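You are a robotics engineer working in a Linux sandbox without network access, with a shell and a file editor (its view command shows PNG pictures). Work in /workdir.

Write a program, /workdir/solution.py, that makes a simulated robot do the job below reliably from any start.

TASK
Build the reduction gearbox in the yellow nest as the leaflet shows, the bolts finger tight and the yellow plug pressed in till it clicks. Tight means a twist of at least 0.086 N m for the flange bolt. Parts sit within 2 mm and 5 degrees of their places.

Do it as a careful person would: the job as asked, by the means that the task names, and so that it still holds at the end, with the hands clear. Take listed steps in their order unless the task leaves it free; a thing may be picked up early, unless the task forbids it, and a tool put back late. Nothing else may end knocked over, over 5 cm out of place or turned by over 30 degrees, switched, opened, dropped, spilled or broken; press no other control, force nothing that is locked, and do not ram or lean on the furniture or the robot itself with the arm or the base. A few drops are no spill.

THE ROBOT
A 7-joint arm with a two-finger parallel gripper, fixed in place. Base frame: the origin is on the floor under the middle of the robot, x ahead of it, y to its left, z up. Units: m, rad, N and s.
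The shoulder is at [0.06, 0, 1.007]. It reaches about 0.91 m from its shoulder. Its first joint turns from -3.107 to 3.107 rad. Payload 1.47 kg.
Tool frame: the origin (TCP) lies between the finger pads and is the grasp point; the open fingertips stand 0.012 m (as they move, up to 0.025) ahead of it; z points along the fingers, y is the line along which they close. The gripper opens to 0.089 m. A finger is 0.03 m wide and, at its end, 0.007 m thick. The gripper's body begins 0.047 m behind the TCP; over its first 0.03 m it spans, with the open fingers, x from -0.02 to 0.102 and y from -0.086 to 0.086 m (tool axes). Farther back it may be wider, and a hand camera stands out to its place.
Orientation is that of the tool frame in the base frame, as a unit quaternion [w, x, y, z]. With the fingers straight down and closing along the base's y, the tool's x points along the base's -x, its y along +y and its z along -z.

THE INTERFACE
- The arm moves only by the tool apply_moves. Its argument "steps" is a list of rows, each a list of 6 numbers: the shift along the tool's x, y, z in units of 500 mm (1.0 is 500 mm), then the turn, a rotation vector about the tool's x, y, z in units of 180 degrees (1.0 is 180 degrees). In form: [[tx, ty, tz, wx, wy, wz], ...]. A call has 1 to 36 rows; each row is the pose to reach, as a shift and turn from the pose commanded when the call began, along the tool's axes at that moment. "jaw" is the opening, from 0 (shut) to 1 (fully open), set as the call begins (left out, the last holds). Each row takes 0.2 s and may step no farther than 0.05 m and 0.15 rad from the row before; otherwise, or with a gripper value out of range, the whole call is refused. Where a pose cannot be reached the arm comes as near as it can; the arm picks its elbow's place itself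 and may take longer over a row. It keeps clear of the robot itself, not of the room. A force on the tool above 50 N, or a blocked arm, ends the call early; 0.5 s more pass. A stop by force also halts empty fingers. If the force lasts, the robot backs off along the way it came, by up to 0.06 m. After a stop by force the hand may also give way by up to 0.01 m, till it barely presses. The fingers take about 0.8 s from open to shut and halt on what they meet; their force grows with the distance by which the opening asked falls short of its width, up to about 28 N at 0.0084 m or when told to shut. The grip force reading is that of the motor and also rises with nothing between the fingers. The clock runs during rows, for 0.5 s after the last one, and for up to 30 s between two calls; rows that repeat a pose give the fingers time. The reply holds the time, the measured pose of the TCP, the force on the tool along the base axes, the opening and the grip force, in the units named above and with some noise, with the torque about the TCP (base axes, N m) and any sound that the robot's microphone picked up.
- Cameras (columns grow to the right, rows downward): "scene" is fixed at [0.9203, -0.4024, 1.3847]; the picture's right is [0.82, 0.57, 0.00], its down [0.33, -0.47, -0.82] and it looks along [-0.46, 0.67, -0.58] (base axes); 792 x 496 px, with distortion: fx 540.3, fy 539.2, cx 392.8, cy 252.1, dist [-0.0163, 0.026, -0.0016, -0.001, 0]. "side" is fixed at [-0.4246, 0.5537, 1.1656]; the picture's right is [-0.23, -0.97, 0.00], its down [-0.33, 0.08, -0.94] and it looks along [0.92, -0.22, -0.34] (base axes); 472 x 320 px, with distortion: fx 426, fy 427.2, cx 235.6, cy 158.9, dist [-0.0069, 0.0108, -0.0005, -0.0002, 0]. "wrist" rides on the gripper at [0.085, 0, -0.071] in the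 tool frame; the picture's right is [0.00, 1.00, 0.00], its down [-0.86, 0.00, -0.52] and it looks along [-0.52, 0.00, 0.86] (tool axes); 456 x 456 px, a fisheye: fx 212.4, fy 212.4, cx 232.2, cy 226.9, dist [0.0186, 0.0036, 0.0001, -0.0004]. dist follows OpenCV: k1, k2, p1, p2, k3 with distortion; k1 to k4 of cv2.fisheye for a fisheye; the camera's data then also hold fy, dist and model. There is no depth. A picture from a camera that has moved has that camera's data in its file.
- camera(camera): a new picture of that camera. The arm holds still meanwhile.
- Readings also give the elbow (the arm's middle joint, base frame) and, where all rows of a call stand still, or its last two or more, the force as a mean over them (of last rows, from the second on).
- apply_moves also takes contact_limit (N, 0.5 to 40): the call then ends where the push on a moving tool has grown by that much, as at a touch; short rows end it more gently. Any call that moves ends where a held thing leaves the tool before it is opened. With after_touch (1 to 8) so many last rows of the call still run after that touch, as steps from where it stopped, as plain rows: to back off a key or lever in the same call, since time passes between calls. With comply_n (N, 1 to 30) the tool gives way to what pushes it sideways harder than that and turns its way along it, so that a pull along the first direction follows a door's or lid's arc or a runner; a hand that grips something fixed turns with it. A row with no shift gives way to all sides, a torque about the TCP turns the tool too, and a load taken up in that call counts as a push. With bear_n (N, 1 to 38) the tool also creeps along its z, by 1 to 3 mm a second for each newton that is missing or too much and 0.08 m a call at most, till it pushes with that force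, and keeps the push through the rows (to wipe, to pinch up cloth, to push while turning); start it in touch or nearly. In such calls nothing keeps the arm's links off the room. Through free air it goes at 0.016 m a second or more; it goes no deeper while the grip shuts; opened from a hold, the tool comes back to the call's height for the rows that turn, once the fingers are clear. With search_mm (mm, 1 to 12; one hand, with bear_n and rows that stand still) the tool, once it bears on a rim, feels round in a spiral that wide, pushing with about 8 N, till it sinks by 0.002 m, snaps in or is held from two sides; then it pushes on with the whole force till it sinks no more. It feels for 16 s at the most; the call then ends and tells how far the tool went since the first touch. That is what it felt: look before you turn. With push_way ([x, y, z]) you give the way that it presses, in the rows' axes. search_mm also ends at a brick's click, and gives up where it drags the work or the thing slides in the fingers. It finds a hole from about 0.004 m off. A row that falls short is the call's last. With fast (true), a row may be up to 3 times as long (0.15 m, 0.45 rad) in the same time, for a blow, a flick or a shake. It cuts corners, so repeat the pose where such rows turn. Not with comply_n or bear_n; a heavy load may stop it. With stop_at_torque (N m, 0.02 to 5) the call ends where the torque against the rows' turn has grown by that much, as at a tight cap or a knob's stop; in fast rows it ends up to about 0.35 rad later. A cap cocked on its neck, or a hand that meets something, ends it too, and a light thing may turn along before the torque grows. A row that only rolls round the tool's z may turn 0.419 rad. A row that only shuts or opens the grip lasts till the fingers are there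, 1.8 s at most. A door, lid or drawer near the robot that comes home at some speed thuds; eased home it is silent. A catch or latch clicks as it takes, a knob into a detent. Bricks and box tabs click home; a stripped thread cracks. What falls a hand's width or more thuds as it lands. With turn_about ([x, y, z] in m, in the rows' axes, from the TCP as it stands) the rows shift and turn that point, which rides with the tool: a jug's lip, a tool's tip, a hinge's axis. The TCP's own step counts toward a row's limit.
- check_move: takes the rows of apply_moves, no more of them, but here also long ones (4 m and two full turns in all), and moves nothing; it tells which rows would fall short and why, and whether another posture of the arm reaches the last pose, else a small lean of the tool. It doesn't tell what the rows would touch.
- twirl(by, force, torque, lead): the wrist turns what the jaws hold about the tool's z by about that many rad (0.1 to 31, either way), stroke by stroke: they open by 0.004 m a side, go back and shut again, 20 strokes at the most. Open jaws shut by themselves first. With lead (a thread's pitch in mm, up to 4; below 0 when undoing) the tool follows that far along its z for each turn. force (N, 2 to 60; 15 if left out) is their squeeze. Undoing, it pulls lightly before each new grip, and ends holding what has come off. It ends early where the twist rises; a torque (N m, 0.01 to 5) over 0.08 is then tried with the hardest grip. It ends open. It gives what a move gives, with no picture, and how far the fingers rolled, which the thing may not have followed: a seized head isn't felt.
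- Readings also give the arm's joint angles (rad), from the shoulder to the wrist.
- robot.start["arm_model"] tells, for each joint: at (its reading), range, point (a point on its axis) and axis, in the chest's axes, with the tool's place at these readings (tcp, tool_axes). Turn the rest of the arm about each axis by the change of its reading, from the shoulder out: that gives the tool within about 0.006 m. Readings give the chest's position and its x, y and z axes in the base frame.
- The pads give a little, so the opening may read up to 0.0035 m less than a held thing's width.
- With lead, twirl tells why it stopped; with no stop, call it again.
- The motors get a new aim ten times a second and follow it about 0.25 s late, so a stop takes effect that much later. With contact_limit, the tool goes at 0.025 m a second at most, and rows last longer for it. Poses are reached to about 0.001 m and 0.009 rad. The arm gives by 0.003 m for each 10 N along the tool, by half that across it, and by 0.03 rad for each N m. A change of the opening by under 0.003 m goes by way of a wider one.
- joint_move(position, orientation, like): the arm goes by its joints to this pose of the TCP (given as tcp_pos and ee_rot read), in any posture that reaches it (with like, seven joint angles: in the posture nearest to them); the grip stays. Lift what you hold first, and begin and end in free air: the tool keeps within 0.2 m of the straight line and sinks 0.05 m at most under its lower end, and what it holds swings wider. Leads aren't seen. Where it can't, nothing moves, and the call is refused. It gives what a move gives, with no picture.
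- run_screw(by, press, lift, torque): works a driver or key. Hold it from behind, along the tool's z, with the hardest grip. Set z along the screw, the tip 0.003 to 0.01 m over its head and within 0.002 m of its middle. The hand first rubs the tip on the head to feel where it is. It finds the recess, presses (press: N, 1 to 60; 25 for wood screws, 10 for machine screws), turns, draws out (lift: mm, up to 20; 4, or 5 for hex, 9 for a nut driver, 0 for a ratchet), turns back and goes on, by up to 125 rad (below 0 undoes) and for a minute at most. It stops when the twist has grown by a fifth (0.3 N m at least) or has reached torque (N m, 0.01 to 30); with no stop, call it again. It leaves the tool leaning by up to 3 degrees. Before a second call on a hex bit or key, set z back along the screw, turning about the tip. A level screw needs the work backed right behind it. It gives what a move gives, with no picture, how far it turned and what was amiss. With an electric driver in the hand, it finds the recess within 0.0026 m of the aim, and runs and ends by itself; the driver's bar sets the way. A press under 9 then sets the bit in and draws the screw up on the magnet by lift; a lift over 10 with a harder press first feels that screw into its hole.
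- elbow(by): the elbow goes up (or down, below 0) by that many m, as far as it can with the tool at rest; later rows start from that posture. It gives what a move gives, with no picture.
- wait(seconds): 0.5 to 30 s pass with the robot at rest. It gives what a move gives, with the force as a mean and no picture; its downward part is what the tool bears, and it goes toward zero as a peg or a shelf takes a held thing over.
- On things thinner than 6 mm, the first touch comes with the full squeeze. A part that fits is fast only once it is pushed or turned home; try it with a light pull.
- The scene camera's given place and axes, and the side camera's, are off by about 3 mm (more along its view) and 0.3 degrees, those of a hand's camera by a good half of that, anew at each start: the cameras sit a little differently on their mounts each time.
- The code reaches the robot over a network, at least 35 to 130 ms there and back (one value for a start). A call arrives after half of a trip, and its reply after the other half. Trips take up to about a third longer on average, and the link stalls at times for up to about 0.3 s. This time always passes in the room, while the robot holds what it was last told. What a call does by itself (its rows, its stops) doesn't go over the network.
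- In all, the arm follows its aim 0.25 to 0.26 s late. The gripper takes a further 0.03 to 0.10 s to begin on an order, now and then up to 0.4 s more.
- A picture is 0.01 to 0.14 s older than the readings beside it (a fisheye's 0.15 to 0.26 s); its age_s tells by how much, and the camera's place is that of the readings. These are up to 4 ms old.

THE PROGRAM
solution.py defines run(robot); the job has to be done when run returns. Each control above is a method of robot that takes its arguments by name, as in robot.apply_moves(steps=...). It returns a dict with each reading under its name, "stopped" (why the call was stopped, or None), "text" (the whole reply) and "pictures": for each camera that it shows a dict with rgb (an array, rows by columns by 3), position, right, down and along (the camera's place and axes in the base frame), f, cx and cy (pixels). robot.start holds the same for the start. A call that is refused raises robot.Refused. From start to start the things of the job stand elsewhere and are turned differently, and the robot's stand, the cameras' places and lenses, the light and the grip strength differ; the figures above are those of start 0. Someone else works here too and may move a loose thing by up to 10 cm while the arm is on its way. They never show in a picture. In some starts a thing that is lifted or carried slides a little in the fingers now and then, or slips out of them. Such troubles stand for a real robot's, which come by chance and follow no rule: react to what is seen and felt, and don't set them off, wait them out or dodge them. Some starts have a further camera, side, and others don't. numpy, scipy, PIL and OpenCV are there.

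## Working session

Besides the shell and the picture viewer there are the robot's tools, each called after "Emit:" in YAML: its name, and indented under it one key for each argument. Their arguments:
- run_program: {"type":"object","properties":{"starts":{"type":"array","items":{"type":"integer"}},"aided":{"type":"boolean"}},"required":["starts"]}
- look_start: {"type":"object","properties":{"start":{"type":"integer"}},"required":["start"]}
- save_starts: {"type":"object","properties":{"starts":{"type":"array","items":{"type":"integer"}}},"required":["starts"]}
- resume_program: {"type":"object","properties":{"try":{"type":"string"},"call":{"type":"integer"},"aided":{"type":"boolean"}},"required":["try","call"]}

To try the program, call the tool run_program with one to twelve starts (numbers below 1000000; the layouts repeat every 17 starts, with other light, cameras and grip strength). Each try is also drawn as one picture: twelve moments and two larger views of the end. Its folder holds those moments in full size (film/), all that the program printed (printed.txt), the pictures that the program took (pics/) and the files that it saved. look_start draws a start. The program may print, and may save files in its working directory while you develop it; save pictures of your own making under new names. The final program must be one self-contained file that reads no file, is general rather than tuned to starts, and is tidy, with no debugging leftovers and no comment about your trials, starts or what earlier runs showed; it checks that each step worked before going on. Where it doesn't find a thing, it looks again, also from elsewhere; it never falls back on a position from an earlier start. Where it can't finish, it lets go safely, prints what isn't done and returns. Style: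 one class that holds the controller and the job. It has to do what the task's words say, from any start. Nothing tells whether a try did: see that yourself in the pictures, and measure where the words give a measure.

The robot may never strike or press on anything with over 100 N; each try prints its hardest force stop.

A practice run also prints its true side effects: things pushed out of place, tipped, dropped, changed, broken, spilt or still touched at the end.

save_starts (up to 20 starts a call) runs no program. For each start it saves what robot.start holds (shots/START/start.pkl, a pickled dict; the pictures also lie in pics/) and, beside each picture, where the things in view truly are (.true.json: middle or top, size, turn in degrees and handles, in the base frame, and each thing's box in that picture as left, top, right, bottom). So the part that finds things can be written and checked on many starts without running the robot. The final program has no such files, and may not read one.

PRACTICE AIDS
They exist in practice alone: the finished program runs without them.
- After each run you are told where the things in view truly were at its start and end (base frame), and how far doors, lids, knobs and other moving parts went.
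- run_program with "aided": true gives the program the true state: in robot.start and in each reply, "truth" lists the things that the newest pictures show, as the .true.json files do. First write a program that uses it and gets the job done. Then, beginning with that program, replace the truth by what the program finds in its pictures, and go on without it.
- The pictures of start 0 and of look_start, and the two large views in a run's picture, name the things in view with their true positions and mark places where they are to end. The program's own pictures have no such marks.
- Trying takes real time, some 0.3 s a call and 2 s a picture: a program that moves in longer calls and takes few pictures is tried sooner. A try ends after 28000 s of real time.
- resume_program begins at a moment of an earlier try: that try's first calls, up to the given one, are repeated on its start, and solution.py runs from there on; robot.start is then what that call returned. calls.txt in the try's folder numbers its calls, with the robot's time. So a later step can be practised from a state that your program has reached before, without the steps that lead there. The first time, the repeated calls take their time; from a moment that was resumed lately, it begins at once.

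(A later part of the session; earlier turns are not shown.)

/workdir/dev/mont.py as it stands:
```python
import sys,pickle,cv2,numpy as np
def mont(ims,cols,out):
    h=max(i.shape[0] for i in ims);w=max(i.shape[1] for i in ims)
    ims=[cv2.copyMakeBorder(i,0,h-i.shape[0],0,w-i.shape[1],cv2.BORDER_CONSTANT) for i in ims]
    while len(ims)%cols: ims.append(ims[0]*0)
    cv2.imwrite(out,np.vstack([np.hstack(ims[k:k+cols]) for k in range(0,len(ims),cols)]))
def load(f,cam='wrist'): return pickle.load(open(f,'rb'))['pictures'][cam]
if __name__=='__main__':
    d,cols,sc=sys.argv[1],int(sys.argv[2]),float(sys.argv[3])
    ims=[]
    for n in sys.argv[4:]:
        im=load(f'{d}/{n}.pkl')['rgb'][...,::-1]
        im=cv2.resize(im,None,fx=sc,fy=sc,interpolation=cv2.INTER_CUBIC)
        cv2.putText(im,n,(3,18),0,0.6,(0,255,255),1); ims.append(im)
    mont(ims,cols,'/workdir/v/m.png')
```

View /workdir/v/m.png

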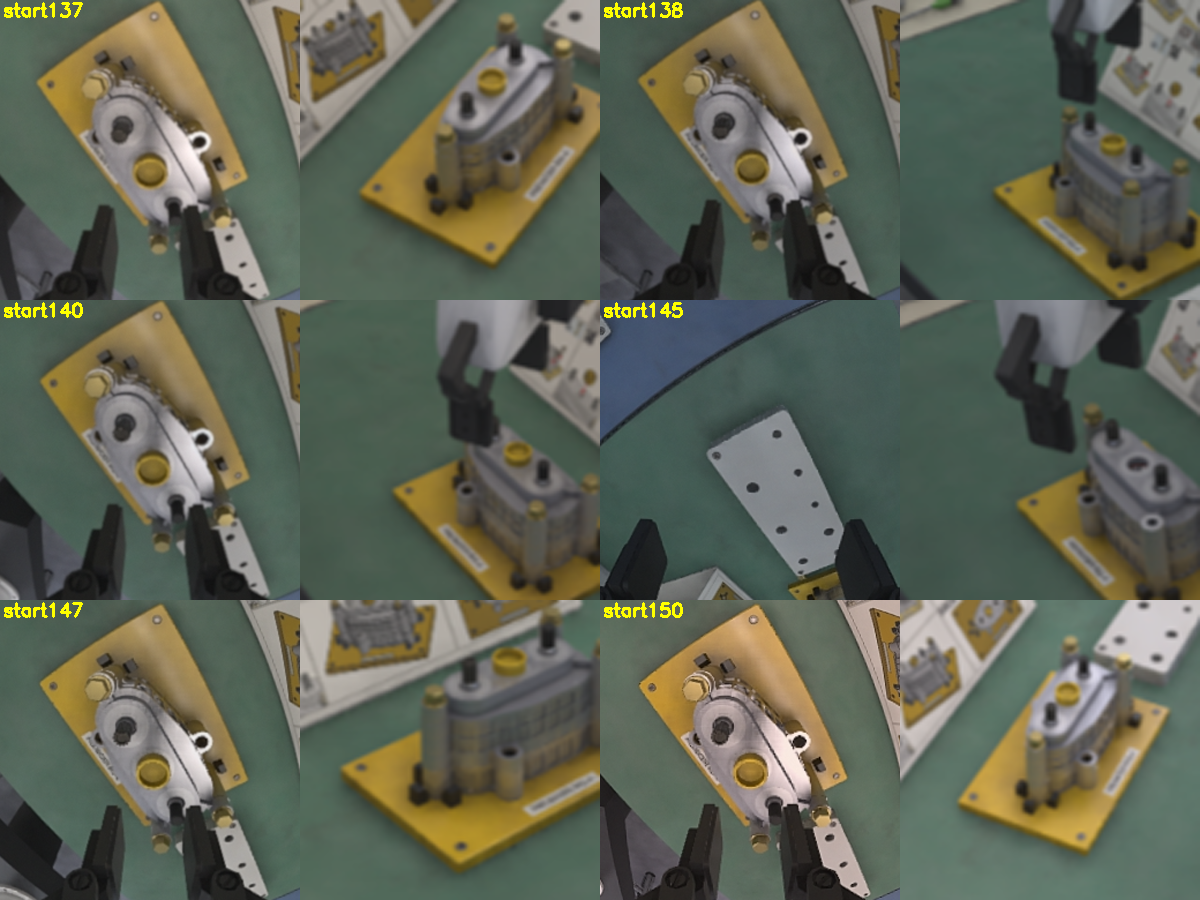

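```bash
cd /workdir && cat src/e_planning.py
```

```text
# --------------------------------------------------------------- the leaflet


def step(name, kind, place, foot, tips, span=0, slack=0.0, spins=72, force=8):
    """One step of the leaflet: the part's foot goes to this place and height in the case.

    tips is how far above its foot the fingertips have to stay, span the opening at which they
    can press on its top, slack how far short of its seat they may have to let go of it, spins
    in how many ways it may be turned, and force how hard it is pushed home.
    """
    return SimpleNamespace(name=name, kind=kind, seat=pose((*place, foot)), tips=tips, span=span, slack=slack,
                           spins=spins, force=force)


INPUT, MIDDLE, DRIVE = (-37.5, 0), (0, 0), (37.5, 0)
STEPS = [step("the case", "case", MIDDLE, 0, 3, span=54),
         *[step("a lower bearing", "bearing", place, 14, 8, slack=6.0, spins=2) for place in (INPUT, MIDDLE, DRIVE)],
         step("the drive shaft", "drive shaft", DRIVE, 14, 22),
         step("the drive shaft's gear", "gear", DRIVE, 29, 6, span=22),
         step("the spacer", "spacer", DRIVE, 41, 5, span=17),
         step("the layshaft", "layshaft", MIDDLE, 14, 30),
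         step("the layshaft's gear", "gear", MIDDLE, 45, 3, span=22),
         step("the input shaft", "input shaft", INPUT, 14, 46),
         *[step("an upper bearing", "bearing", place, foot, 3, span=18)
           for place, foot in ((DRIVE, 59), (MIDDLE, 59), (INPUT, 60))],
         *[step("a dowel", "dowel", place, 14, 14) for place in DOWEL_HOLES],
         step("the cover", "cover", MIDDLE, 26, 14),
         *[step("a bolt", "bolt", place, 25.2, 57) for place in BOLT_HOLES],
         step("the plug", "plug", MIDDLE, 74, 8, force=16)]

# ------------------------------------------------------------ planning a move

MAX_LEAN = np.radians(66)
LEANS = np.radians([0, *(sign * angle for sign in (1, -1)
                         for angle in (10, *range(20, 66, 5), 80, 90, 100, 115, 125, 135, 145))])
# Where the pads bear on a casting (x, y, z) and how wide it is there, the best first.
CASTING_GRIPS = {"case": [(18, 7.7, 18, 83.5), (18, 7.7, 23, 83.5)], "cover": [(12, 0, 34, 67), (20, 0, 34, 67)]}
REVERSIBLE = ("bearing", "gear", "spacer", "dowel")
ROOM_WORTH = np.array([-np.inf, 0, 5, 7.5, 9])


@lru_cache(None)
def body_points(kind):
    return surface_points(kind, 8.0 if kind in CASTINGS else 3.0)[0]


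def round_holds(kind, lean):
    """Holds on a round part at one lean of the tool to its axis; see holds_on."""
    length = length_of(kind)
    level = np.arange(0.5, length + 0.2)
    _, _, radius, bottom, top, _ = SHAPES[kind].T
    profile = (radius * ((level[:, None] >= bottom - 0.2) & (level[:, None] <= top + 0.2))).max(1)
    chord = np.array([0, -0.5, 0.5, -0.85, 0.85])[:, None]
    east, up = (grid.ravel() for grid in np.meshgrid(np.arange(-18, 18.1, 1.5),
                                                     np.arange(-14, length + 14, 1 if length < 30 else 2)))
    sideways, upward = chord * profile - east[:, None, None], level - up[:, None, None]
    across = upward * np.sin(lean) - sideways * np.cos(lean)
    behind = upward * np.cos(lean) + sideways * np.sin(lean)
    half = (profile * np.sqrt(1 - chord ** 2) * ((abs(across) < PAD + 1.5) & (behind > -1.5))).max((1, 2))
    touched = (abs(across[:, 0]) < PAD - 1.5) & (abs(behind[:, 0] - 20) < 20) & (profile > half[:, None] - 0.35)
    contact = touched.sum(1)
    offset = (across[:, 0] * touched).sum(1) / contact.clip(1)
    height = (level * touched).sum(1) / contact.clip(1)
    quality = contact.clip(0, 10) - 0.25 * abs(offset) - 0.04 * abs(height - 0.65 * length)
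    usable = (contact >= 3) & ((behind * (abs(across) < 42)).max((1, 2)) < 66)
    variant = np.round(offset / (3 if abs(np.sin(2 * lean)) < 0.1 else 8))
    return np.column_stack([0 * up + lean, 0 * up, variant, east, 0 * up, up, 2 * half, contact, quality])[usable]


@lru_cache(None)
def holds_on(kind):
    """The ways to hold a part, in its own frame.

    Each has the fingertips' pose, the width held, the length of the contact and a quality.
    Holds of one family differ only a little.
    """
    if kind in CASTINGS:
        table = np.array([(lean, spin, rank, *(grip[:3] + 8 * facing(spin, lean)[:3, 2]), grip[3], 10, 10 - rank)
                          for rank, grip in enumerate(CASTING_GRIPS[kind])
                          for lean in LEANS[abs(LEANS) < 0.75] for spin in (0, np.pi)])
    else:
        table = np.vstack([round_holds(kind, lean) for lean in LEANS])
    lean, spin, _, _, _, _, width, contact, quality = table.T
    tips = np.tile(np.eye(4), (len(table), 1, 1))
    tips[:, :3, :3], tips[:, :3, 3] = Rotation.from_euler("ZY", np.c_[spin, np.pi + lean]).as_matrix(), table[:, 3:6]
    family = np.unique(table[:, :3], axis=0, return_inverse=True)[1].ravel()
    return SimpleNamespace(tips=tips, width=width, contact=contact, quality=quality, family=family)


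def ranked_holds(kind, ends, least_contact):
    """The best hold of each family that keeps the fingertips above the floor at both ends of a move."""
    holds = holds_on(kind)
    worth = np.where(holds.contact >= least_contact, holds.quality, -np.inf)
    for places, floor in ends:
        up, base = places[:2, 2, :3].T, places[:2, 2, 3]
        lean = np.arccos((-holds.tips[:, :3, 2] @ up).clip(-1, 1))
        lowest = base + holds.tips[:, :3, 3] @ up - PAD * abs(holds.tips[:, :3, 0] @ up)
        lean = np.where((lowest > floor - 0.01) & (lean < MAX_LEAN), lean, np.inf).min(1)
        worth = worth - 1.0 * (lean > 0.05) - 3 * lean
    order = np.argsort(-worth)[:np.isfinite(worth).sum()]
    widest = 0 if kind in CASTINGS else 2 * radius_of(kind) + 5
    for index in order[np.sort(np.unique(holds.family[order], return_index=True)[1])]:
        width = round(holds.width[index])
        yield SimpleNamespace(tool=holds.tips[index] @ pose((0, 0, -fingertip(width))), width=width, worth=worth[index],
                              approach=min(max(width + 10, widest), OPEN), release=min(max(width + 7, widest), OPEN))


def end_for_end(kind, place):
    return place @ pose((0, 0, length_of(kind)), (0, np.pi, 0))


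def spun(place, count):
    return np.array([place @ turned((0, 0, 0), 2 * np.pi * index / count) for index in range(count)])


def alike(kind, place, count=72):
    """The poses in which the part looks the same as at this one and has its y axis level."""
    if kind in CASTINGS:
        return place[None]
    if abs(place[2, 2]) > 0.95:
        return spun(place, count)
    places = spun(place @ turned((0, 0, 0), bearing_of(place[2])), 2)
    return np.array([*places, *(end_for_end(kind, other) for other in places if kind in REVERSIBLE)])


def best_place(site, relief, places, tool, widths, slack=0.0):
    """Of these poses of a part, the one that suits the hand best, and its worth; None if none will do."""
    tools = places @ tool
    span = shoulder_to_wrist(site.arm, tools)
    strain = np.maximum(stretch(site.arm, tools), stretch(site.arm, raised(tools, 100)) - 4) - REACH
    able = (tools[:, 2, 2] < -np.cos(MAX_LEAN)) & (np.hypot(*span[:, :2].T) > 230) & (strain < 13)
    if not able.any():
        return None
    places, tools, span = places[able], tools[able], span[able]
    twist = wrap(bearing_of(span.T) - bearing_of(tools[:, :2, 1].T) - np.pi / 2)
    worth = ROOM_WORTH[room(relief, raised(tools, slack), hand_points(*widths))] \
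        - 0.5 * abs(twist) - (abs(twist) > 2.3) - 0.6 * strain[able].clip(0)
    for failed in site.failed:
        worth -= 4 * (np.linalg.norm((tools - failed)[:, :2] * (40, 40, 40, 1), axis=(1, 2)) < 20)
    while np.isfinite(worth.max()):
        index = worth.argmax()
        if posture(site.arm, tools[index])[1]:
            return places[index], worth[index]
        worth[(abs(wrap(twist - twist[index])) < 0.15) & (np.linalg.norm(span - span[index], axis=1) < 150)] = -np.inf
    return None


def covers(upper, lower):
    """Whether one thing rests on the other or hangs over it."""
    if upper.centre[2] <= lower.centre[2] or np.linalg.norm(upper.centre - lower.centre) > 130:
        return False
    above = lower.centre + 1e5 * UP
    sight = apply(lower.pose, body_points(lower.kind)) - above
    distance = np.linalg.norm(sight, axis=1)
    return (distance_to(upper, above, sight / distance[:, None])[0] < distance - 3).any()


def plan(site, thing, others, targets, tips=1.5, slack=0.0, least_contact=3):
    """The best way to pick the thing up and hold it at one of the target poses, or None."""
    if not len(targets) or any(covers(other, thing) for other in others):
        return None
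    relief, starts = with_things(site.relief, others, LOOSE_HEADROOM), alike(thing.kind, thing.pose)
    foot = apply(targets[0], body_points(thing.kind))[:, 2].min() if targets[0, 2, 2] < 0.95 else targets[0, 2, 3]
    best = None
    for hold in ranked_holds(thing.kind, [(starts, support_height(*thing.centre[:2]) + 1.5), (targets, foot + tips)],
                             least_contact):
        if best and best.pick_worth > hold.worth + ROOM_WORTH[-1] - 1.5:
            break
        start = best_place(site, relief, starts, hold.tool, (hold.approach, hold.width))
        target = start and best_place(site, relief, targets, hold.tool, (hold.release, hold.width), slack)
        if target and (not best or hold.worth + start[1] + target[1] / 2 > best.worth):
            best = SimpleNamespace(thing=thing, hold=hold, start=start[0], target=target[0],
                                   pick_worth=hold.worth + start[1], worth=hold.worth + start[1] + target[1] / 2)
    return best


def plan_step(site, thing, others, todo, seat):
    """A move that takes the thing straight to its seat. Of lying parts, only bolts go that way."""
    if thing.tilt > 0.3 and thing.kind != "bolt":
        return None
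    move = plan(site, thing, others, alike(thing.kind, seat, todo.spins), todo.tips, todo.slack)
    if move and abs(move.hold.tool[2, 2]) < 0.999:
        move = plan(site, thing, others, alike(thing.kind, seat, todo.spins), todo.tips, todo.slack, least_contact=6)
    return move


def free_spots(site, things, thing, radius):
    """Roomy places on the table within easy reach, the best first."""
    x, y = np.broadcast_arrays(*AREA_GRID)
    bare = (with_things(site.relief[:1], things, (0,))[0] < 1) & inside(TABLE, x, y, -15)
    spare = cv2.distanceTransform(bare.astype(np.uint8), cv2.DIST_L2, 5)[::10, ::10] - radius
    x, y = x[::10, ::10], y[::10, ::10]
    away = np.hypot(x - site.arm.shoulder[0], y - site.arm.shoulder[1])
    worth = spare.clip(None, 45) - 0.02 * (np.hypot(x, y) + np.hypot(x - thing.centre[0], y - thing.centre[1])
                                           + 2 * abs(away - 460))
    worth[(spare < 12) | (away < 320) | (away > 660)] = -np.inf
    spots = []
    while len(spots) < 8 and np.isfinite(worth.max()):
        spots.append(np.array([x.flat[worth.argmax()], y.flat[worth.argmax()], 0.0]))
        worth[np.hypot(x - spots[-1][0], y - spots[-1][1]) < 50] = -np.inf
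    return spots


def standing_at(spots):
    return np.array([place for spot in spots for place in spun(pose(spot), 36)])


def plan_parking(site, thing, others, obstacles):
    """A move that stands the thing on a free spot, or else lays it so that it can be stood up next."""
    spots = free_spots(site, others + [thing] * int(thing.tilt < 0.3), thing, radius_of(thing.kind))
    move = plan(site, thing, obstacles, standing_at(spots[:2])) or plan(site, thing, obstacles, standing_at(spots[2:]))
    if move or thing.tilt < 0.3 or thing.kind not in ON_ITS_SIDE:
        return move
    lying = [part(thing.kind, turned(spot, bearing_of(site.arm.shoulder - spot) + yaw) @ on_its_side(thing.kind))
             for spot in free_spots(site, others, thing, extent_of(thing.kind)) for yaw in (0, -0.6, 0.6, -1.2, 1.2)]
    sequels = filter(None, (plan(site, laid, others, standing_at([laid.centre * (1, 1, 0)])) for laid in lying))
    moves = (plan(site, thing, obstacles, alike(thing.kind, sequel.thing.pose))
             for sequel in sorted(sequels, key=lambda sequel: -sequel.worth))
    return next(filter(None, moves), None)


def in_the_way(site, move, others):
    """Those of the other things that hinder a move."""
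    tools, empty = np.array([move.start, move.target]) @ move.hold.tool, np.full_like(site.relief, -100)
    points = hand_points(move.hold.approach, move.hold.width)
    return [other for other in others if covers(other, move.thing)
            or room(with_things(empty, [other], LOOSE_HEADROOM), tools, points).min() < 2]


def next_move(site, loose, todo, seat):
    """The move to make next for a step of the leaflet, and whether it is the one to the seat.

    The nest is cleared first. A part that can't go straight to its seat is stood on a free
    spot, and things that hinder it are put aside.
    """
    def parking(thing):
        others = apart_from(loose, thing)
        return plan_parking(site, thing, others, others)

    def making_way(move):
        return next(filter(None, map(parking, in_the_way(site, move, apart_from(loose, move.thing)))), None)

    wanted = sorted((thing for thing in loose if thing.kind == todo.kind),
                    key=lambda thing: np.linalg.norm(thing.centre - site.arm.shoulder))
    on_nest = [thing for thing in apart_from(loose, *wanted) if inside(NEST, *thing.centre[:2])]
    move = next(filter(None, map(parking, sorted(on_nest, key=lambda thing: -thing.centre[2]))), None)
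    if move:
        return move, False
    moves = list(filter(None, (plan_step(site, thing, apart_from(loose, thing), todo, seat) for thing in wanted)))
    if moves:
        return max(moves, key=lambda move: move.worth + 5 * inside(NEST, *move.thing.centre[:2])), True
    for thing in wanted:
        unhindered = plan_step(site, thing, [], todo, seat)
        move = unhindered and making_way(unhindered) or parking(thing)
        if not move:
            unhindered = plan_parking(site, thing, apart_from(loose, thing), [])
            move = unhindered and making_way(unhindered)
        if move:
            return move, False
    return None, False
```

```bash
cd /workdir && cat src/f_job.py
```

```text
# -------------------------------------------------------------------- the job

# Where the wrist camera looks at the bench from: x, y, height, and heading and pitch in degrees.
LOOKOUTS = [(-420, -50, 280, 30, 0), (-200, -170, 230, 30, 0), (20, -170, 270, 30, 0), (250, 0, 240, 20, 10),
            (360, 60, 270, -90, -15), (130, 30, 230, -90, 0), (-120, 30, 270, -90, -15), (-330, 60, 230, -90, 0),
            (-250, 0, 270, 160, 10), (0, -170, 230, 150, 0), (220, -170, 270, 150, 0), (440, -50, 240, 150, 0)]
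LOOKOUT_SHIFTS = [(0, 0, 0, 0, 0), (60, 25, -15, 20, 0), (-60, -25, 20, -20, 0)]
CRUISE = 150.0                            # the empty hand passes over any part at this height
BOLT_LEAD, BOLT_TWIST = 1.25, 0.15        # mm a turn, and N m
TIGHT_FOOT = 20.0                         # the height of a tight bolt's tip in the case
ATTEMPTS = 9                              # for each step


def lookout(arm, x, y, z, heading, pitch):
    """The tool's pose for a lookout, as near to it as the arm gets."""
    position = np.array([x, y, z], float)
    azimuth = bearing_of(position - arm.shoulder)
    offset = wrap(np.radians(heading) - azimuth)
    orientation = facing(azimuth + np.copysign(max(abs(offset), 0.5), offset), -np.radians(pitch))
    tool = pose(position) @ orientation @ pose(-CAMERA_MOUNT[:3, 3])
    while stretch(arm, tool) > REACH:
        tool[:2, 3] -= 10 * np.array([np.cos(azimuth), np.sin(azimuth)])
    return tool


class GearboxBuilder:
    """Drives the arm and builds the gearbox. A setback raises RuntimeError and leads to a new look round."""

    def __init__(self, robot):
        self.robot, self.reading = robot, robot.start
        self.bench = np.eye(4)                    # the bench frame in the base frame
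        self.aim = self.tool                      # the commanded pose
        self.mount, self.rays = CAMERA_MOUNT, fisheye_rays(robot.start["pictures"]["wrist"])
        self.stand = (-290, 100, 290, TABLE[3])   # wherever the leaflet stands, it is within this
        self.bare = bare_relief(self.stand)
        self.site = SimpleNamespace(arm=arm_in(self.bench, robot.start), relief=self.bare, failed=[])
        self.case = pose((0, 0, NEST_TOP))
        self.loose, self.built = [], []
        self.held = None                          # the move under way, while its part is in the hand
        self.tours, self.clicked = 0, False

    # ------------------------------------------------------------- moving

    @property
    def tool(self):
        turn = Rotation.from_quat(np.roll(self.reading["ee_rot"], -1)).as_rotvec()
        return inverse(self.bench) @ pose(1000 * np.array(self.reading["tcp_pos"]), turn)

    @property
    def width(self):
        return 1000 * self.reading["width"]

    @property
    def carried(self):
        """The pose of the part in the hand."""
        return self.tool @ inverse(self.held.hold.tool)

    def call(self, control, aim=None, **arguments):
        """Runs a control that is to end at the aim, if it has one, and tells whether it got there."""
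        try:
            self.reading = control(**arguments)
        except self.robot.Refused as refusal:
            raise RuntimeError(f"the robot refused a move: {refusal}") from None
        arrived = aim is not None and not self.reading["stopped"] and "out of reach" not in self.reading["text"]
        self.aim = aim if arrived else self.tool
        self.clicked |= "snap" in self.reading["text"]
        if self.held and (self.width < 2.5 or "left the tool" in self.reading["text"]):
            name, self.held = self.held.thing.kind, None
            raise RuntimeError(f"the {name} slipped out of the fingers")
        return arrived

    def follow(self, poses, **options):
        """Moves through the poses, a row each, and tells whether it got to the last."""
        while poses:
            offsets = [inverse(self.aim) @ goal for goal in poses[:36]]
            offsets = list(takewhile(lambda offset: np.linalg.norm(rotvec_of(offset)) < 2.9, offsets))
            rows = [[*(offset[:3, 3] / 500).tolist(), *(rotvec_of(offset) / np.pi).tolist()] for offset in offsets]
            if not self.call(self.robot.apply_moves, poses[len(rows) - 1], steps=rows, **options):
                return False
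            poses = poses[len(rows):]
        return True

    def jump(self, goal, angles):
        """Goes by the joints to a pose close by, after which the commanded pose is known exactly."""
        target = self.bench @ goal
        orientation = np.roll(Rotation.from_matrix(target[:3, :3]).as_quat(), 1)
        self.call(self.robot.joint_move, goal, position=(target[:3, 3] / 1000).tolist(),
                  orientation=orientation.tolist(), like=[float(angle) for angle in angles])

    def set_jaw(self, opening):
        self.follow([self.aim], jaw=float(opening / OPEN))

    def moving_points(self):
        """Points on the hand and on what it holds, in the tool frame."""
        if not self.held:
            return hand_points(0, 40, OPEN)
        hold = self.held.hold
        return np.vstack([hand_points(hold.width), apply(inverse(hold.tool), body_points(self.held.thing.kind))])

    def travel(self, goal, **options):
        """Goes over everything to the goal, or as far down toward it as is safe at speed."""
        relief = with_things(self.site.relief, self.loose, LOOSE_HEADROOM)
        for _ in range(3):
            now, (then, _) = self.reading["joint angles"], posture(self.site.arm, goal)
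            rough = (then[0] - now[0]) - (then[6] - now[6])
            turn = rough + wrap(swing_and_heading(goal)[1] - swing_and_heading(self.aim)[1] - rough)
            rows = route(self.site.arm, relief, self.aim, goal, turn, self.moving_points(), 0 if self.held else CRUISE)
            arrived = self.follow(rows, **options)
            if self.reading["stopped"]:
                break
            self.settle()
            if arrived:
                return
        self.site.failed.append(goal)
        raise RuntimeError("the arm did not get where it was sent")

    def settle(self):
        """Brings the elbow back on top, from where it wanders off on the way, and the tool onto its aim."""
        aim = self.aim
        if abs(self.reading["joint angles"][2]) > 0.3:
            self.call(self.robot.elbow, by=0.3)
        self.jump(aim, [*posture(self.site.arm, aim)[0][:6], self.reading["joint angles"][6]])

    def rise(self, height):
        self.follow(line(self.aim, raised(self.aim, height), 16))

    def lower(self, goal, force=5.0, stride=5.0):
        """Goes slowly to the goal and tells whether it got there without meeting anything."""
        return self.follow(line(self.aim, goal, stride) + [goal], contact_limit=force)

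    def bear(self, force, rows=4, **options):
        """Pushes straight down with this force."""
        self.call(self.robot.apply_moves, steps=[[0.0] * 6] * rows, bear_n=force,
                  push_way=(-self.aim[2, :3]).tolist(), **options)

    # ------------------------------------------------------------- seeing

    def snapshot(self):
        self.follow([self.aim] * 2)
        picture = self.robot.camera(camera="wrist")["pictures"]["wrist"]
        return make_view(picture, self.tool, self.width, self.mount, self.rays)

    def look(self):
        view = self.snapshot()
        add_cues(view, self.stand, self.loose + self.built)
        return view

    def tour(self):
        """Views of the whole bench, from other places than the last time."""
        shift, views = LOOKOUT_SHIFTS[self.tours % len(LOOKOUT_SHIFTS)], []
        self.tours += 1
        for place in np.add(LOOKOUTS, shift):
            with suppress(RuntimeError):                      # a view from short of the lookout serves too
                self.travel(lookout(self.site.arm, *place), jaw=1.0)
            views.append(self.snapshot())
        return views

    def move_frame(self, change):
        self.bench, self.aim = self.bench @ change, inverse(change) @ self.aim
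        self.site.arm = arm_in(self.bench, self.robot.start)

    def spot_nest(self):
        """Where any camera shows the nest; the arm swings aside if it hides it."""
        for swing in (0, 0.5, -1.0):
            if swing:
                about_shoulder = turned(self.site.arm.shoulder, swing) @ pose(-self.site.arm.shoulder)
                self.jump(raised(about_shoulder @ self.aim, 30), self.reading["joint angles"] + swing * np.eye(7)[0])
            for camera in sorted(self.robot.start["pictures"]):
                frame = find_nest(self.robot.camera(camera=camera)["pictures"][camera])
                if frame is not None:
                    return frame
        raise RuntimeError("no camera shows the yellow nest")

    def find_bench(self):
        """Measures the bench, the camera's mount and the leaflet's place, and finds the parts."""
        self.move_frame(self.spot_nest())
        for _ in LOOKOUT_SHIFTS:
            views = self.tour()
            change, mount, agreeing = calibrate(views, CAMERA_MOUNT)
            if agreeing >= 20:
                break
        else:
            raise RuntimeError("the marks on the nest and the plate can't be made out")
        self.move_frame(change)
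        self.mount = mount
        for view in views:
            view.pose = inverse(change) @ view.tool @ mount
        self.stand = find_leaflet(views)
        self.site.relief = self.bare = bare_relief(self.stand)
        self.survey(views)

    def survey(self, views):
        """Finds the parts that are still needed."""
        for view in views:
            add_cues(view, self.stand, self.built)
        wanted = {kind: count - sum(thing.kind == kind for thing in self.built) for kind, count in COUNTS.items()}
        self.loose = detect(views, self.built, wanted)

    def around(self, thing, distance):
        return [other for other in apart_from(self.loose + self.built, thing)
                if np.linalg.norm(other.centre - thing.centre) < distance + extent_of(other.kind)]

    def sight(self, view, thing):
        """A loose part's place, by this view and by what was known, or None if it is no longer there."""
        others = self.around(thing, 120)
        seen = fit([without(view, others)], thing, freedom(thing, 2.0), occluders=others)
        offset = inverse(thing.pose) @ seen.pose
        shift, turn = np.linalg.norm(seen.centre - thing.centre), np.linalg.norm(rotvec_of(offset))
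        if max(shift, turn * extent_of(thing.kind)) > 5:
            return None
        if seen.edges < 0.33 and (seen.colour < 0.25 or merit(seen) < 0.3):
            return None
        return part(thing.kind, thing.pose @ pose(0.6 * offset[:3, 3], 0.6 * rotvec_of(offset)))

    def has_left(self, view, thing):
        """Whether the view plainly shows that a part is no longer at its place."""
        seen = fit([view], thing, freedom(thing, 1.0), occluders=self.around(thing, 120), trials=20, passes=1)
        return seen.area > 120 and seen.colour < 0 and seen.edges < 0.25

    def measure_case(self, view):
        """Follows the case, which has some play in the nest, by its own outline or the cover's."""
        casting = [thing for thing in self.built if thing.kind in CASTINGS][-1]
        seen = fit([view], casting, (0.8, 0.8, 0, 0, 0, 0.012), occluders=self.around(casting, 120), colour_weight=0)
        if seen.edges > 0.2:
            motion = seen.pose @ inverse(casting.pose)
            self.case = motion @ self.case
            self.set_built([moved(thing, motion) for thing in self.built])

    def set_built(self, things):
        self.built = things
        self.site.relief = with_things(self.bare, things, FIXED_HEADROOM)

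    # ----------------------------------------------------------- handling

    def pick(self, move):
        """Looks at the part from close by, grips it and checks its width."""
        hold, thing = move.hold, move.thing
        self.travel(raised(move.start @ hold.tool, 60), jaw=float(hold.approach / OPEN))
        view = self.look()
        seen, neighbours = self.sight(view, thing), apart_from(self.around(thing, 130), *self.built)
        if seen is None or any(self.has_left(view, other) for other in neighbours):
            raise RuntimeError(f"the {thing.kind} or a part near it is not where it was")
        grasp = seen.pose @ inverse(thing.pose) @ move.start @ hold.tool
        self.follow(line(self.aim, raised(grasp, self.aim[2, 3] - grasp[2, 3]), 5))
        self.lower(grasp)
        if self.tool[2, 3] - grasp[2, 3] < 2.5:
            self.set_jaw(0)
            if abs(self.width + 1.5 - hold.width) < 4:
                off = inverse(grasp) @ self.tool                # the fingers centre the part along their line
                hold.tool = hold.tool @ pose(off[:3, 3] * (1, 0, 1), rotvec_of(off) * (0, 1, 0))
                self.loose, self.held = apart_from(self.loose, thing), move
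                return
            self.set_jaw(hold.approach)
        self.site.failed.append(grasp)
        raise RuntimeError(f"the {thing.kind} could not be gripped")

    def let_go(self):
        opening, self.held = self.held.hold.release, None
        self.set_jaw(opening)
        self.rise(max(70.0, sunk(self.site.relief[-1:], [self.aim], hand_points(opening))[0, 0]))

    def set_down(self, target):
        """Puts the held part on the table and checks that it stays there."""
        thing, goal = part(self.held.thing.kind, target), target @ self.held.hold.tool
        self.travel(raised(goal, 20))
        if self.lower(raised(goal, 4), 3.0):
            self.lower(raised(goal, -1.5), 3.0, 1.5)
        self.loose.append(thing)
        self.let_go()
        seen = self.sight(self.look(), thing)
        if seen is None:
            raise RuntimeError(f"the {thing.kind} did not stay where it was put")
        self.loose[-1] = seen

    def insert(self, todo, spin):
        """Feels the held part into its seat; returns how far short of it the part stopped."""
        for attempt in range(3):
            target = self.case @ spin
            goal = target @ self.held.hold.tool
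            depth = sunk(self.site.relief[1:2], [target], body_points(todo.kind))[0, 0]
            self.travel(raised(goal, depth + 12))
            self.lower(raised(goal, depth + 1))
            self.lower(pose((*(target - self.carried)[:2, 3], -1.5)) @ goal)
            self.bear(todo.force)
            for _ in range(3):
                before = (self.carried - target)[2, 3]
                if before > 1.5 + todo.slack:
                    self.bear(10, search_mm=3 + attempt)
                gap = (self.carried - target)[2, 3]
                if gap > before - 1.5:
                    break
            if gap < min(6.5, 0.55 * depth):
                return gap
            self.rise(depth - gap + 15)
            if self.built:
                self.measure_case(self.look())
        raise RuntimeError(f"{todo.name} does not go into its place")

    def feel_top(self, thing, span, force=0):
        """By how much a part in the gearbox stands too high, felt with the fingertips this far apart."""
        tool = pose((0, 0, np.ceil(length_of(thing.kind)) + fingertip(span))) @ facing(0)
        relief = with_things(self.bare, apart_from(self.built + self.loose, thing), FIXED_HEADROOM)
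        places = spun(turned(thing.pose[:3, 3], rotvec_of(self.case)[2]), 2 if thing.kind != "dowel" else 12)
        found = best_place(self.site, relief, places, tool, (span,), slack=4.0)
        if found is None:
            raise RuntimeError(f"the {thing.kind} can't be reached to check it")
        goal = found[0] @ tool
        self.travel(raised(goal, 20), jaw=span / OPEN)
        self.lower(raised(goal, -4), 4.0, 3.0)
        if force and self.tool[2, 3] > goal[2, 3] - 2:
            self.bear(force, 8)
        excess = self.tool[2, 3] - goal[2, 3]
        self.rise(30)
        return excess

    def fit_part(self, todo):
        """Carries out one step of the leaflet and checks it."""
        for _ in range(10):
            move, to_seat = next_move(self.site, self.loose, todo, self.case @ todo.seat)
            if move is None:
                raise RuntimeError(f"{todo.name} is not to be seen, or there is no way to take it")
            self.pick(move)
            if to_seat:
                break
            self.set_down(move.target)
        else:
            raise RuntimeError(f"{todo.name} can't be brought into a good position")
        spin, earlier = inverse(self.case) @ move.target, self.built
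        try:
            self.clicked = False
            sure = self.insert(todo, spin) < 1.5 and (self.clicked or todo.kind != "plug")
            self.let_go()
        except RuntimeError:
            if self.held or np.linalg.norm((self.tool @ inverse(move.hold.tool) - move.target)[:2, 3]) > 15:
                raise
            sure = False                                      # it slipped over its seat and may have gone in
            self.set_jaw(move.hold.release)
            self.rise(70)
        self.set_built(earlier + [part(todo.kind, self.case @ spin)])
        try:
            self.check_seated(todo, move, sure)
        except RuntimeError:
            self.set_built(self.built[:-1])
            raise

    def check_seated(self, todo, move, sure):
        """Checks the newest part by eye and, in doubt, by touch. One that is jammed is taken out again."""
        view = self.look()
        self.measure_case(view)
        thing = self.built[-1]
        seen = fit([view], thing, (0.5, 0.5, 0, 0, 0, 0), occluders=self.built[:-1], colour_weight=0, passes=1)
        if sure and seen.edges > 0.2:
            return
        excess = self.feel_top(thing, todo.span, 25 if todo.kind == "plug" else 15)
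        if excess > 1.5:
            grasp = raised(thing.pose @ move.hold.tool, excess + 1)
            self.travel(raised(grasp, 20), jaw=float(move.hold.release / OPEN))
            self.lower(grasp)
            self.set_jaw(0)
            self.held = move if self.width > 2.5 else None
        if abs(excess) > 1.5:
            raise RuntimeError(f"{todo.name} does not sit right")

    def tighten(self, hole):
        """Twirls a bolt down till the twist rises, and checks that its head has come down."""
        def bolt_at(foot):
            return part("bolt", self.case @ pose((*hole, foot)))

        bolt = min(self.built, key=lambda thing: np.linalg.norm(thing.centre - bolt_at(TIGHT_FOOT).centre))
        self.set_built([bolt_at(TIGHT_FOOT) if thing is bolt else thing for thing in self.built])
        bolt = min(self.built, key=lambda thing: np.linalg.norm(thing.centre - bolt.centre))
        excess = self.feel_top(bolt, 0)
        tool = pose((0, 0, 63.5 + excess + fingertip(13))) @ facing(0)
        found = best_place(self.site, self.site.relief, spun(bolt.pose, 36), tool, (23,), slack=8.0)
        if found is None or excess < -2:
            raise RuntimeError("a bolt is not in its hole, or can't be reached")
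        self.travel(raised(found[0] @ tool, 20), jaw=23 / OPEN)
        self.lower(found[0] @ tool)
        for _ in range(4):
            self.call(self.robot.twirl, by=31, lead=BOLT_LEAD, torque=BOLT_TWIST, force=15)
            tight = "rose to the torque" in self.reading["text"]
            if tight or "hold nothing" in self.reading["text"]:
                break
        self.rise(50)
        self.measure_case(self.look())
        if not tight or self.feel_top(bolt_at(TIGHT_FOOT), 0) > 1.5:
            raise RuntimeError("a bolt did not come down tight")

    # ------------------------------------------------------ the whole job

    def free_hand(self):
        """Puts down what the hand holds, on a free spot or where it came from, and lifts the hand."""
        if self.held:
            thing, hold = self.held.thing, self.held.hold
            spots = standing_at(free_spots(self.site, self.loose, thing, radius_of(thing.kind)))
            found = len(spots) and best_place(self.site, with_things(self.site.relief, self.loose, LOOSE_HEADROOM),
                                              spots, hold.tool, (hold.release, hold.width))
            self.set_down(found[0] if found else self.held.start)
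        self.rise(max(CRUISE - self.aim[2, 3], 1))

    def persist(self, action):
        """Repeats an action after setbacks, each time from a new look round."""
        for attempt in range(ATTEMPTS):
            try:
                if attempt:
                    self.free_hand()
                    self.survey(self.tour())
                return action()
            except RuntimeError as setback:
                print(f"Setback: {setback}.")
                if attempt == ATTEMPTS - 1:
                    raise

    def leave(self):
        """Lets go of anything and takes the hand away from the gearbox."""
        with suppress(RuntimeError):
            self.free_hand()
        with suppress(RuntimeError):
            if self.held:
                self.lower(raised(self.aim, -max(self.carried[2, 3], 1)))
                self.let_go()
        with suppress(RuntimeError):
            if self.tours:
                self.travel(lookout(self.site.arm, 20, -130, 340, 30, 0), jaw=1.0)

    def build(self):
        fitting = [(f"fit {todo.name}", partial(self.fit_part, todo)) for todo in STEPS]
        tightening = [("tighten a bolt", partial(self.tighten, hole)) for hole in BOLT_HOLES]
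        remaining = fitting[:-1] + tightening + fitting[-1:]
        try:
            self.find_bench()
            while remaining:
                self.persist(remaining[0][1])
                remaining.pop(0)
        except RuntimeError as setback:
            print(f"Giving up, because {setback}. Not done: {', '.join(name for name, _ in remaining)}.")
        self.leave()
        if not remaining:
            print("The gearbox is built, with its bolts tight and its plug in.")


def run(robot):
    GearboxBuilder(robot).build()
```

```bash
cd /workdir && cat dev/seq.py && cat dev/t34.py && cat dev/t37.py && ls runs | tail -20 && tail -20 runs/026_start145/printed.txt
```

```text
import sys,glob,re,cv2; sys.path.insert(0,'/workdir/dev')
from mont import mont
d=glob.glob(f'/workdir/runs/{sys.argv[1]}*')[0]
L=[l.split() for l in open(d+'/calls.txt')]
f=sorted(glob.glob(d+'/pics/*wrist.png'),key=lambda s:int(s.split('/')[-1].split('_')[0]))
segs=[];cur=''
for l in L[1:]:
    c={'apply_moves':'m','joint_move':'J','camera':'C','elbow':'','twirl':'T'}[l[3]]
    if c=='C': segs.append((cur,l[1])); cur=''
    else: cur+=c
f=f[len(f)-len(segs):]
if len(sys.argv)==2:
    print(' '.join(f'{i}:{len(s)}' if s!='mJm' else '.' for i,(s,t) in enumerate(segs)))
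else:
    ims=[]
    for i in map(int,sys.argv[2:]):
        im=cv2.imread(f[i])[:380,20:440].copy(); cv2.putText(im,f'{i} {segs[i][1]}s',(3,370),0,0.6,(0,255,255),1); ims.append(im)
    mont(ims,3,'/workdir/v/m.png')
from ds import *
def site_of(i):
    F,m,V=survey(i); st=pickle.load(open(f'/workdir/shots/{i}/start.pkl','rb'))
    bare=bare_relief(find_leaflet(V)); return SimpleNamespace(arm=arm_in(F,st),relief=bare,bare=bare,failed=[])
def show(site,mv):
    a,b=mv.start@mv.hold.tool,mv.target@mv.hold.tool
    tip=mv.hold.tool@pose((0,0,fingertip(mv.hold.width)))
    return '%s(%.0f,%.0f) lean%.0f/%.0f tip(%.0f,%.0f) w%.1f'%(mv.thing.kind[:6],*mv.thing.centre[:2],np.degrees(np.arccos(-a[2,2].clip(-1,1))),np.degrees(np.arccos(-b[2,2].clip(-1,1))),tip[0,3],tip[2,3],mv.worth)
def play(site,loose,verbose):
    built=[]; case=pose((0,0,12)); out=[]; n=0
    for todo in STEPS:
        for k in range(8):
            mv,final=next_move(site,loose,todo,case@todo.seat); n+=1
            if mv is None: return out+['FAIL '+todo.name+str([(t.centre.round(),round(t.tilt,1)) for t in loose if t.kind==todo.kind])],n
            if verbose or not final or abs(mv.hold.tool[2,2])<.999 or mv.worth<8: out.append(('' if final else 'PARK ')+show(site,mv)+('' if final else '->(%.0f,%.0f)'%tuple(mv.target[:2,3])))
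            loose=apart_from(loose,mv.thing)
            if final: built.append(part(todo.kind,mv.target)); site.relief=with_things(site.bare,built,FIXED_HEADROOM); break
            loose.append(part(mv.thing.kind,mv.target))
        else: return out+['LOOP '+todo.name],n
    return out,n
if __name__=='__main__':
  for i in map(int,sys.argv[2:]):
    site=site_of(i); t=time.time(); loose=[part(k,p) for k,p in pickle.load(open(f'data/found{i}.pkl','rb'))]
    out,n=play(site,loose,sys.argv[1]=='v'); print(i,'%d moves %.0fs'%(n,time.time()-t),' | '.join(out),flush=True)
from t34 import *
import gb
def clash(t,others,site):
    if not inside(TABLE,*t.centre[:2],-15): return True
    R=with_things(site.relief[1:2],others,(0,)); P=body_points(t.kind)
    return sunk(R,[raised(t.pose,2.5)],P)[0,0]>0
rng=np.random.default_rng(int(sys.argv[1])); sites={}; fails=0; N=int(sys.argv[2]); hist={}
for trial in range(N):
    i=int(rng.integers(17)); site=sites[i]=sites.get(i) or site_of(i); 
    if len(sites)>3: sites.pop(next(iter(sites)))
    loose=[part(k,p) for k,p in pickle.load(open(f'data/found{i}.pkl','rb'))]
    loose=[t for t in loose if not inside(NEST,*t.centre[:2])]; k=int(rng.integers(1,20)); case=pose((0,0,12)); built=[]
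    for todo in STEPS[:k]:
        built.append(part(todo.kind,case@todo.seat)); c=sorted((t for t in loose if t.kind==todo.kind),key=lambda t:np.linalg.norm(t.centre-site.arm.shoulder))
        loose=apart_from(loose,*c[:1])
    todo=STEPS[k]; site.relief=with_things(site.bare,built,FIXED_HEADROOM); loose=[t for t in loose if t.kind!=todo.kind]
    while True:
        xy=rng.uniform((-400,-190),(430,130)); ps=resting_poses(todo.kind); ps=[p for p in ps if abs(p[2,3]-12)>.1 or p[2,2]<.9]; ps=[p for p in ps if p[2,3]>-1]
        t=part(todo.kind,pose((*xy,support_height(*xy)))@ps[rng.integers(len(ps)) if rng.random()<.8 else 0])
        if not clash(t,loose+built,site) and np.hypot(*(xy-site.arm.shoulder[:2]))<760: break
    loose.append(t); t0=time.time(); out=[]
    for n in range(8):
        mv,final=next_move(site,loose,todo,case@todo.seat)
        if mv is None or final: break
        out.append(show(site,mv)); loose=apart_from(loose,mv.thing)+[part(mv.thing.kind,mv.target)]
    hist[n]=hist.get(n,0)+1
    if not final or n>3: print('L',i,'step',k,t.kind,t.centre.round(),'axis',t.pose[:3,2].round(1),'S',site.arm.shoulder[:2].round(),'FAIL' if not final else '',out,'%.0fs'%(time.time()-t0),flush=True)
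print(hist)
024_start100
024_start78
024_start80
024_start86
024_start90
024_start91
024_start94
024_start96
025_start109
025_start119
025_start122
025_start126
025_start131
025_start134
026_start137
026_start138
026_start140
026_start145
026_start147
026_start150
Setback: the gear could not be gripped.
Setback: the bolt slipped out of the fingers.
Setback: a bolt is not to be seen, or there is no way to take it.
Setback: a bolt is not to be seen, or there is no way to take it.
Setback: a bolt is not to be seen, or there is no way to take it.
Setback: a bolt is not to be seen, or there is no way to take it.
Setback: a bolt is not to be seen, or there is no way to take it.
Setback: a bolt is not to be seen, or there is no way to take it.
Setback: a bolt is not to be seen, or there is no way to take it.
Setback: a bolt is not to be seen, or there is no way to take it.
Giving up, because a bolt is not to be seen, or there is no way to take it. Not done: fit a bolt, tighten a bolt, tighten a bolt, tighten a bolt, fit the plug.
```

```bash
cd /workdir && cat dev/ds.py | head -40; ls runs/026_start145/ ; ls runs/026_start145/pics | head -8; ls runs/026_start145/pics | wc -l; cat runs/026_start145/pics/$(ls runs/026_start145/pics | grep wrist.json | sed -n 5p); python3 dev/seq.py 026_start145; grep -n "def make_view" -A22 src/*.py | cut -d- -f3- ; grep -n "^def calibrate" -A8 src/*.py | cut -d- -f3-
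```

```text
import sys,pickle,json,glob,time,os; sys.path.insert(0,'/workdir/dev')
from gb import *
from mont import mont
np.set_printoptions(suppress=True,precision=2,linewidth=170)
def truths(i):
    T={}
    for f in glob.glob(f'/workdir/shots/{i}/pics/*.true.json'):
        for t in json.load(open(f))['things']: T[(t['name'],tuple(t['centre']))]=t
    return list(T.values())
def tool_of(tcp,q):
    M=np.eye(4); M[:3,:3]=Rotation.from_quat([*q[1:],q[0]]).as_matrix(); M[:3,3]=np.array(tcp)*1e3; return M
def survey(i,fresh=False):
    S=pickle.load(open(f'/workdir/data/survey{i}.pkl','rb'))['views']; rays=fisheye_rays(S[0]); f=f'/workdir/data/cal{i}.pkl'
    if fresh or not os.path.exists(f):
        F=find_nest(pickle.load(open(f'/workdir/shots/{i}/start.pkl','rb'))['pictures']['scene'])
        V=[make_view(p,inverse(F)@tool_of(p['tcp'],p['quat']),OPEN,CAMERA_MOUNT,rays) for p in S]
        t=time.time(); d,m,n=calibrate(V,CAMERA_MOUNT); F=F@d; e=inverse(CAMERA_MOUNT)@m
        print(i,'n',n,'shift',d[:3,3],'frame',F[:3,3],np.degrees(rotvec_of(F)[2]).round(2),'mount',e[:3,3],rotvec_of(e)*1e3,round(time.time()-t,1))
        pickle.dump((F,m),open(f,'wb'))
    F,m=pickle.load(open(f,'rb'))
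    return F,m,[make_view(p,inverse(F)@tool_of(p['tcp'],p['quat']),OPEN,m,rays) for p in S]
def lab(im,s): cv2.putText(im,s,(3,16),0,0.5,(0,255,255),1); return im
def bgr(v): return np.ascontiguousarray(v.lens['rgb'][...,::-1])
if __name__=='__main__':
    print(CAMERA_MOUNT)
    for i in range(17): F,m,V=survey(i,True)
    im=bgr(V[5]); im[V[5].mask==0]//=2; im[V[5].mask==0,2]+=60
    mont([im,cv2.cvtColor((np.hypot(V[5].edges[...,0],V[5].edges[...,1])*255).astype(np.uint8),cv2.COLOR_GRAY2BGR)],2,'v/m.png')
NAMES={'lower reducer case':'case','reducer cover':'cover','sealed ball bearing':'bearing','splined input shaft':'input shaft','short layshaft':'layshaft','plain drive shaft':'drive shaft','reducer gear':'gear','brass spacer tube':'spacer','black dowel':'dowel'}
def true_things(T,F):
    out=[]
    for t in T:
        k=NAMES.get(t['name'])
        if not k: continue
        c=apply(inverse(F),np.array(t['centre'])*1e3); yaw=np.radians(t['yaw'])-rotvec_of(F)[2]
        P=turned(c,yaw if k in CASTINGS else 0)@pose((0,0,-length_of(k)/2))
        th=part(k,P); th.true_tilt=t.get('tilt',0); th.c=c; out.append(th)
    return out
def crop(v,c,things=(),half=50,size=300,occ=()):
    """zoomed crop round point c with outlines"""
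calls.txt
film
film.png
pics
printed.txt
solution.py
000_scene.json
000_scene.png
000_side.json
000_side.png
000_wrist.json
000_wrist.png
001_scene.json
001_scene.png
328
{"position": [0.499, -0.1759, 0.97], "right": [0.9406, 0.3397, 0.0024], "down": [0.2543, -0.7087, 0.6581], "along": [0.2252, -0.6183, -0.753], "f": 212.4, "cx": 232.2, "cy": 226.9, "fy": 212.4, "dist": [0.0186, 0.0036, 0.0001, -0.0004], "model": "fisheye", "age_s": 0.182}. . . . . . . . . . . . . 13:10 . 15:11 . 17:11 18:8 19:11 . 21:11 . 23:11 . 25:8 . . . . . . . . . . . . 38:11 . 40:11 . 42:11 . 44:11 . 46:11 . 48:11 . 50:11 . 52:11 . 54:11 . 56:12 . 58:12 . 60:12 . 62:11 . 64:8 . . . . . . . . . . . 76:5 . . . . . . . . . . . 88:5 . . . . . . . . . . . 100:5 . . . . . . . . . . . 112:5 . . . . . . . . . . . 124:5 . . . . . . . . . . . 136:5 . . . . . . . . . . . 148:5 . . . . . . . . . . .
src/a_base.py:186:def make_view(picture, tool, width, mount, rays):
    mask = unobstructed(picture, mount, width)
    return SimpleNamespace(lens=picture, tool=tool, pose=tool @ mount, rays=rays, mask=mask,
                           edges=edge_field(picture["rgb"], mask), cues=None)


def edge_normals(view, points, tangents):
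    """What edge_field holds where the picture has an edge along these tangents."""
    (u0, v0), (u1, v1) = project(view, points - 0.5 * tangents), project(view, points + 0.5 * tangents)
    angle = 2 * np.arctan2(u1 - u0, v0 - v1)
    return np.stack([np.cos(angle), np.sin(angle)], -1)


def edge_response(view, points, normals):
    return (sample(view.edges, project(view, points))[..., :2] * normals).sum(-1)


# ---------------------------------------------------------------- calibration


def find_nest(picture):
    """Rough pose of the bench frame in the base frame from one picture, or None."""
    step = 4.0
src/a_base.py:269:def calibrate(views, mount):
    """Solves for the bench frame (within the views' frame) and the camera's mount.

    Returns both and the number of sightings of marks that agree with them.
    """
    frame, agreeing = match_marks(views), 0

    def cameras(x):
        return [SimpleNamespace(lens=view.lens, edges=view.edges, pose=view.tool @ mount @ pose(x[3:6], x[6:] / 200))
```

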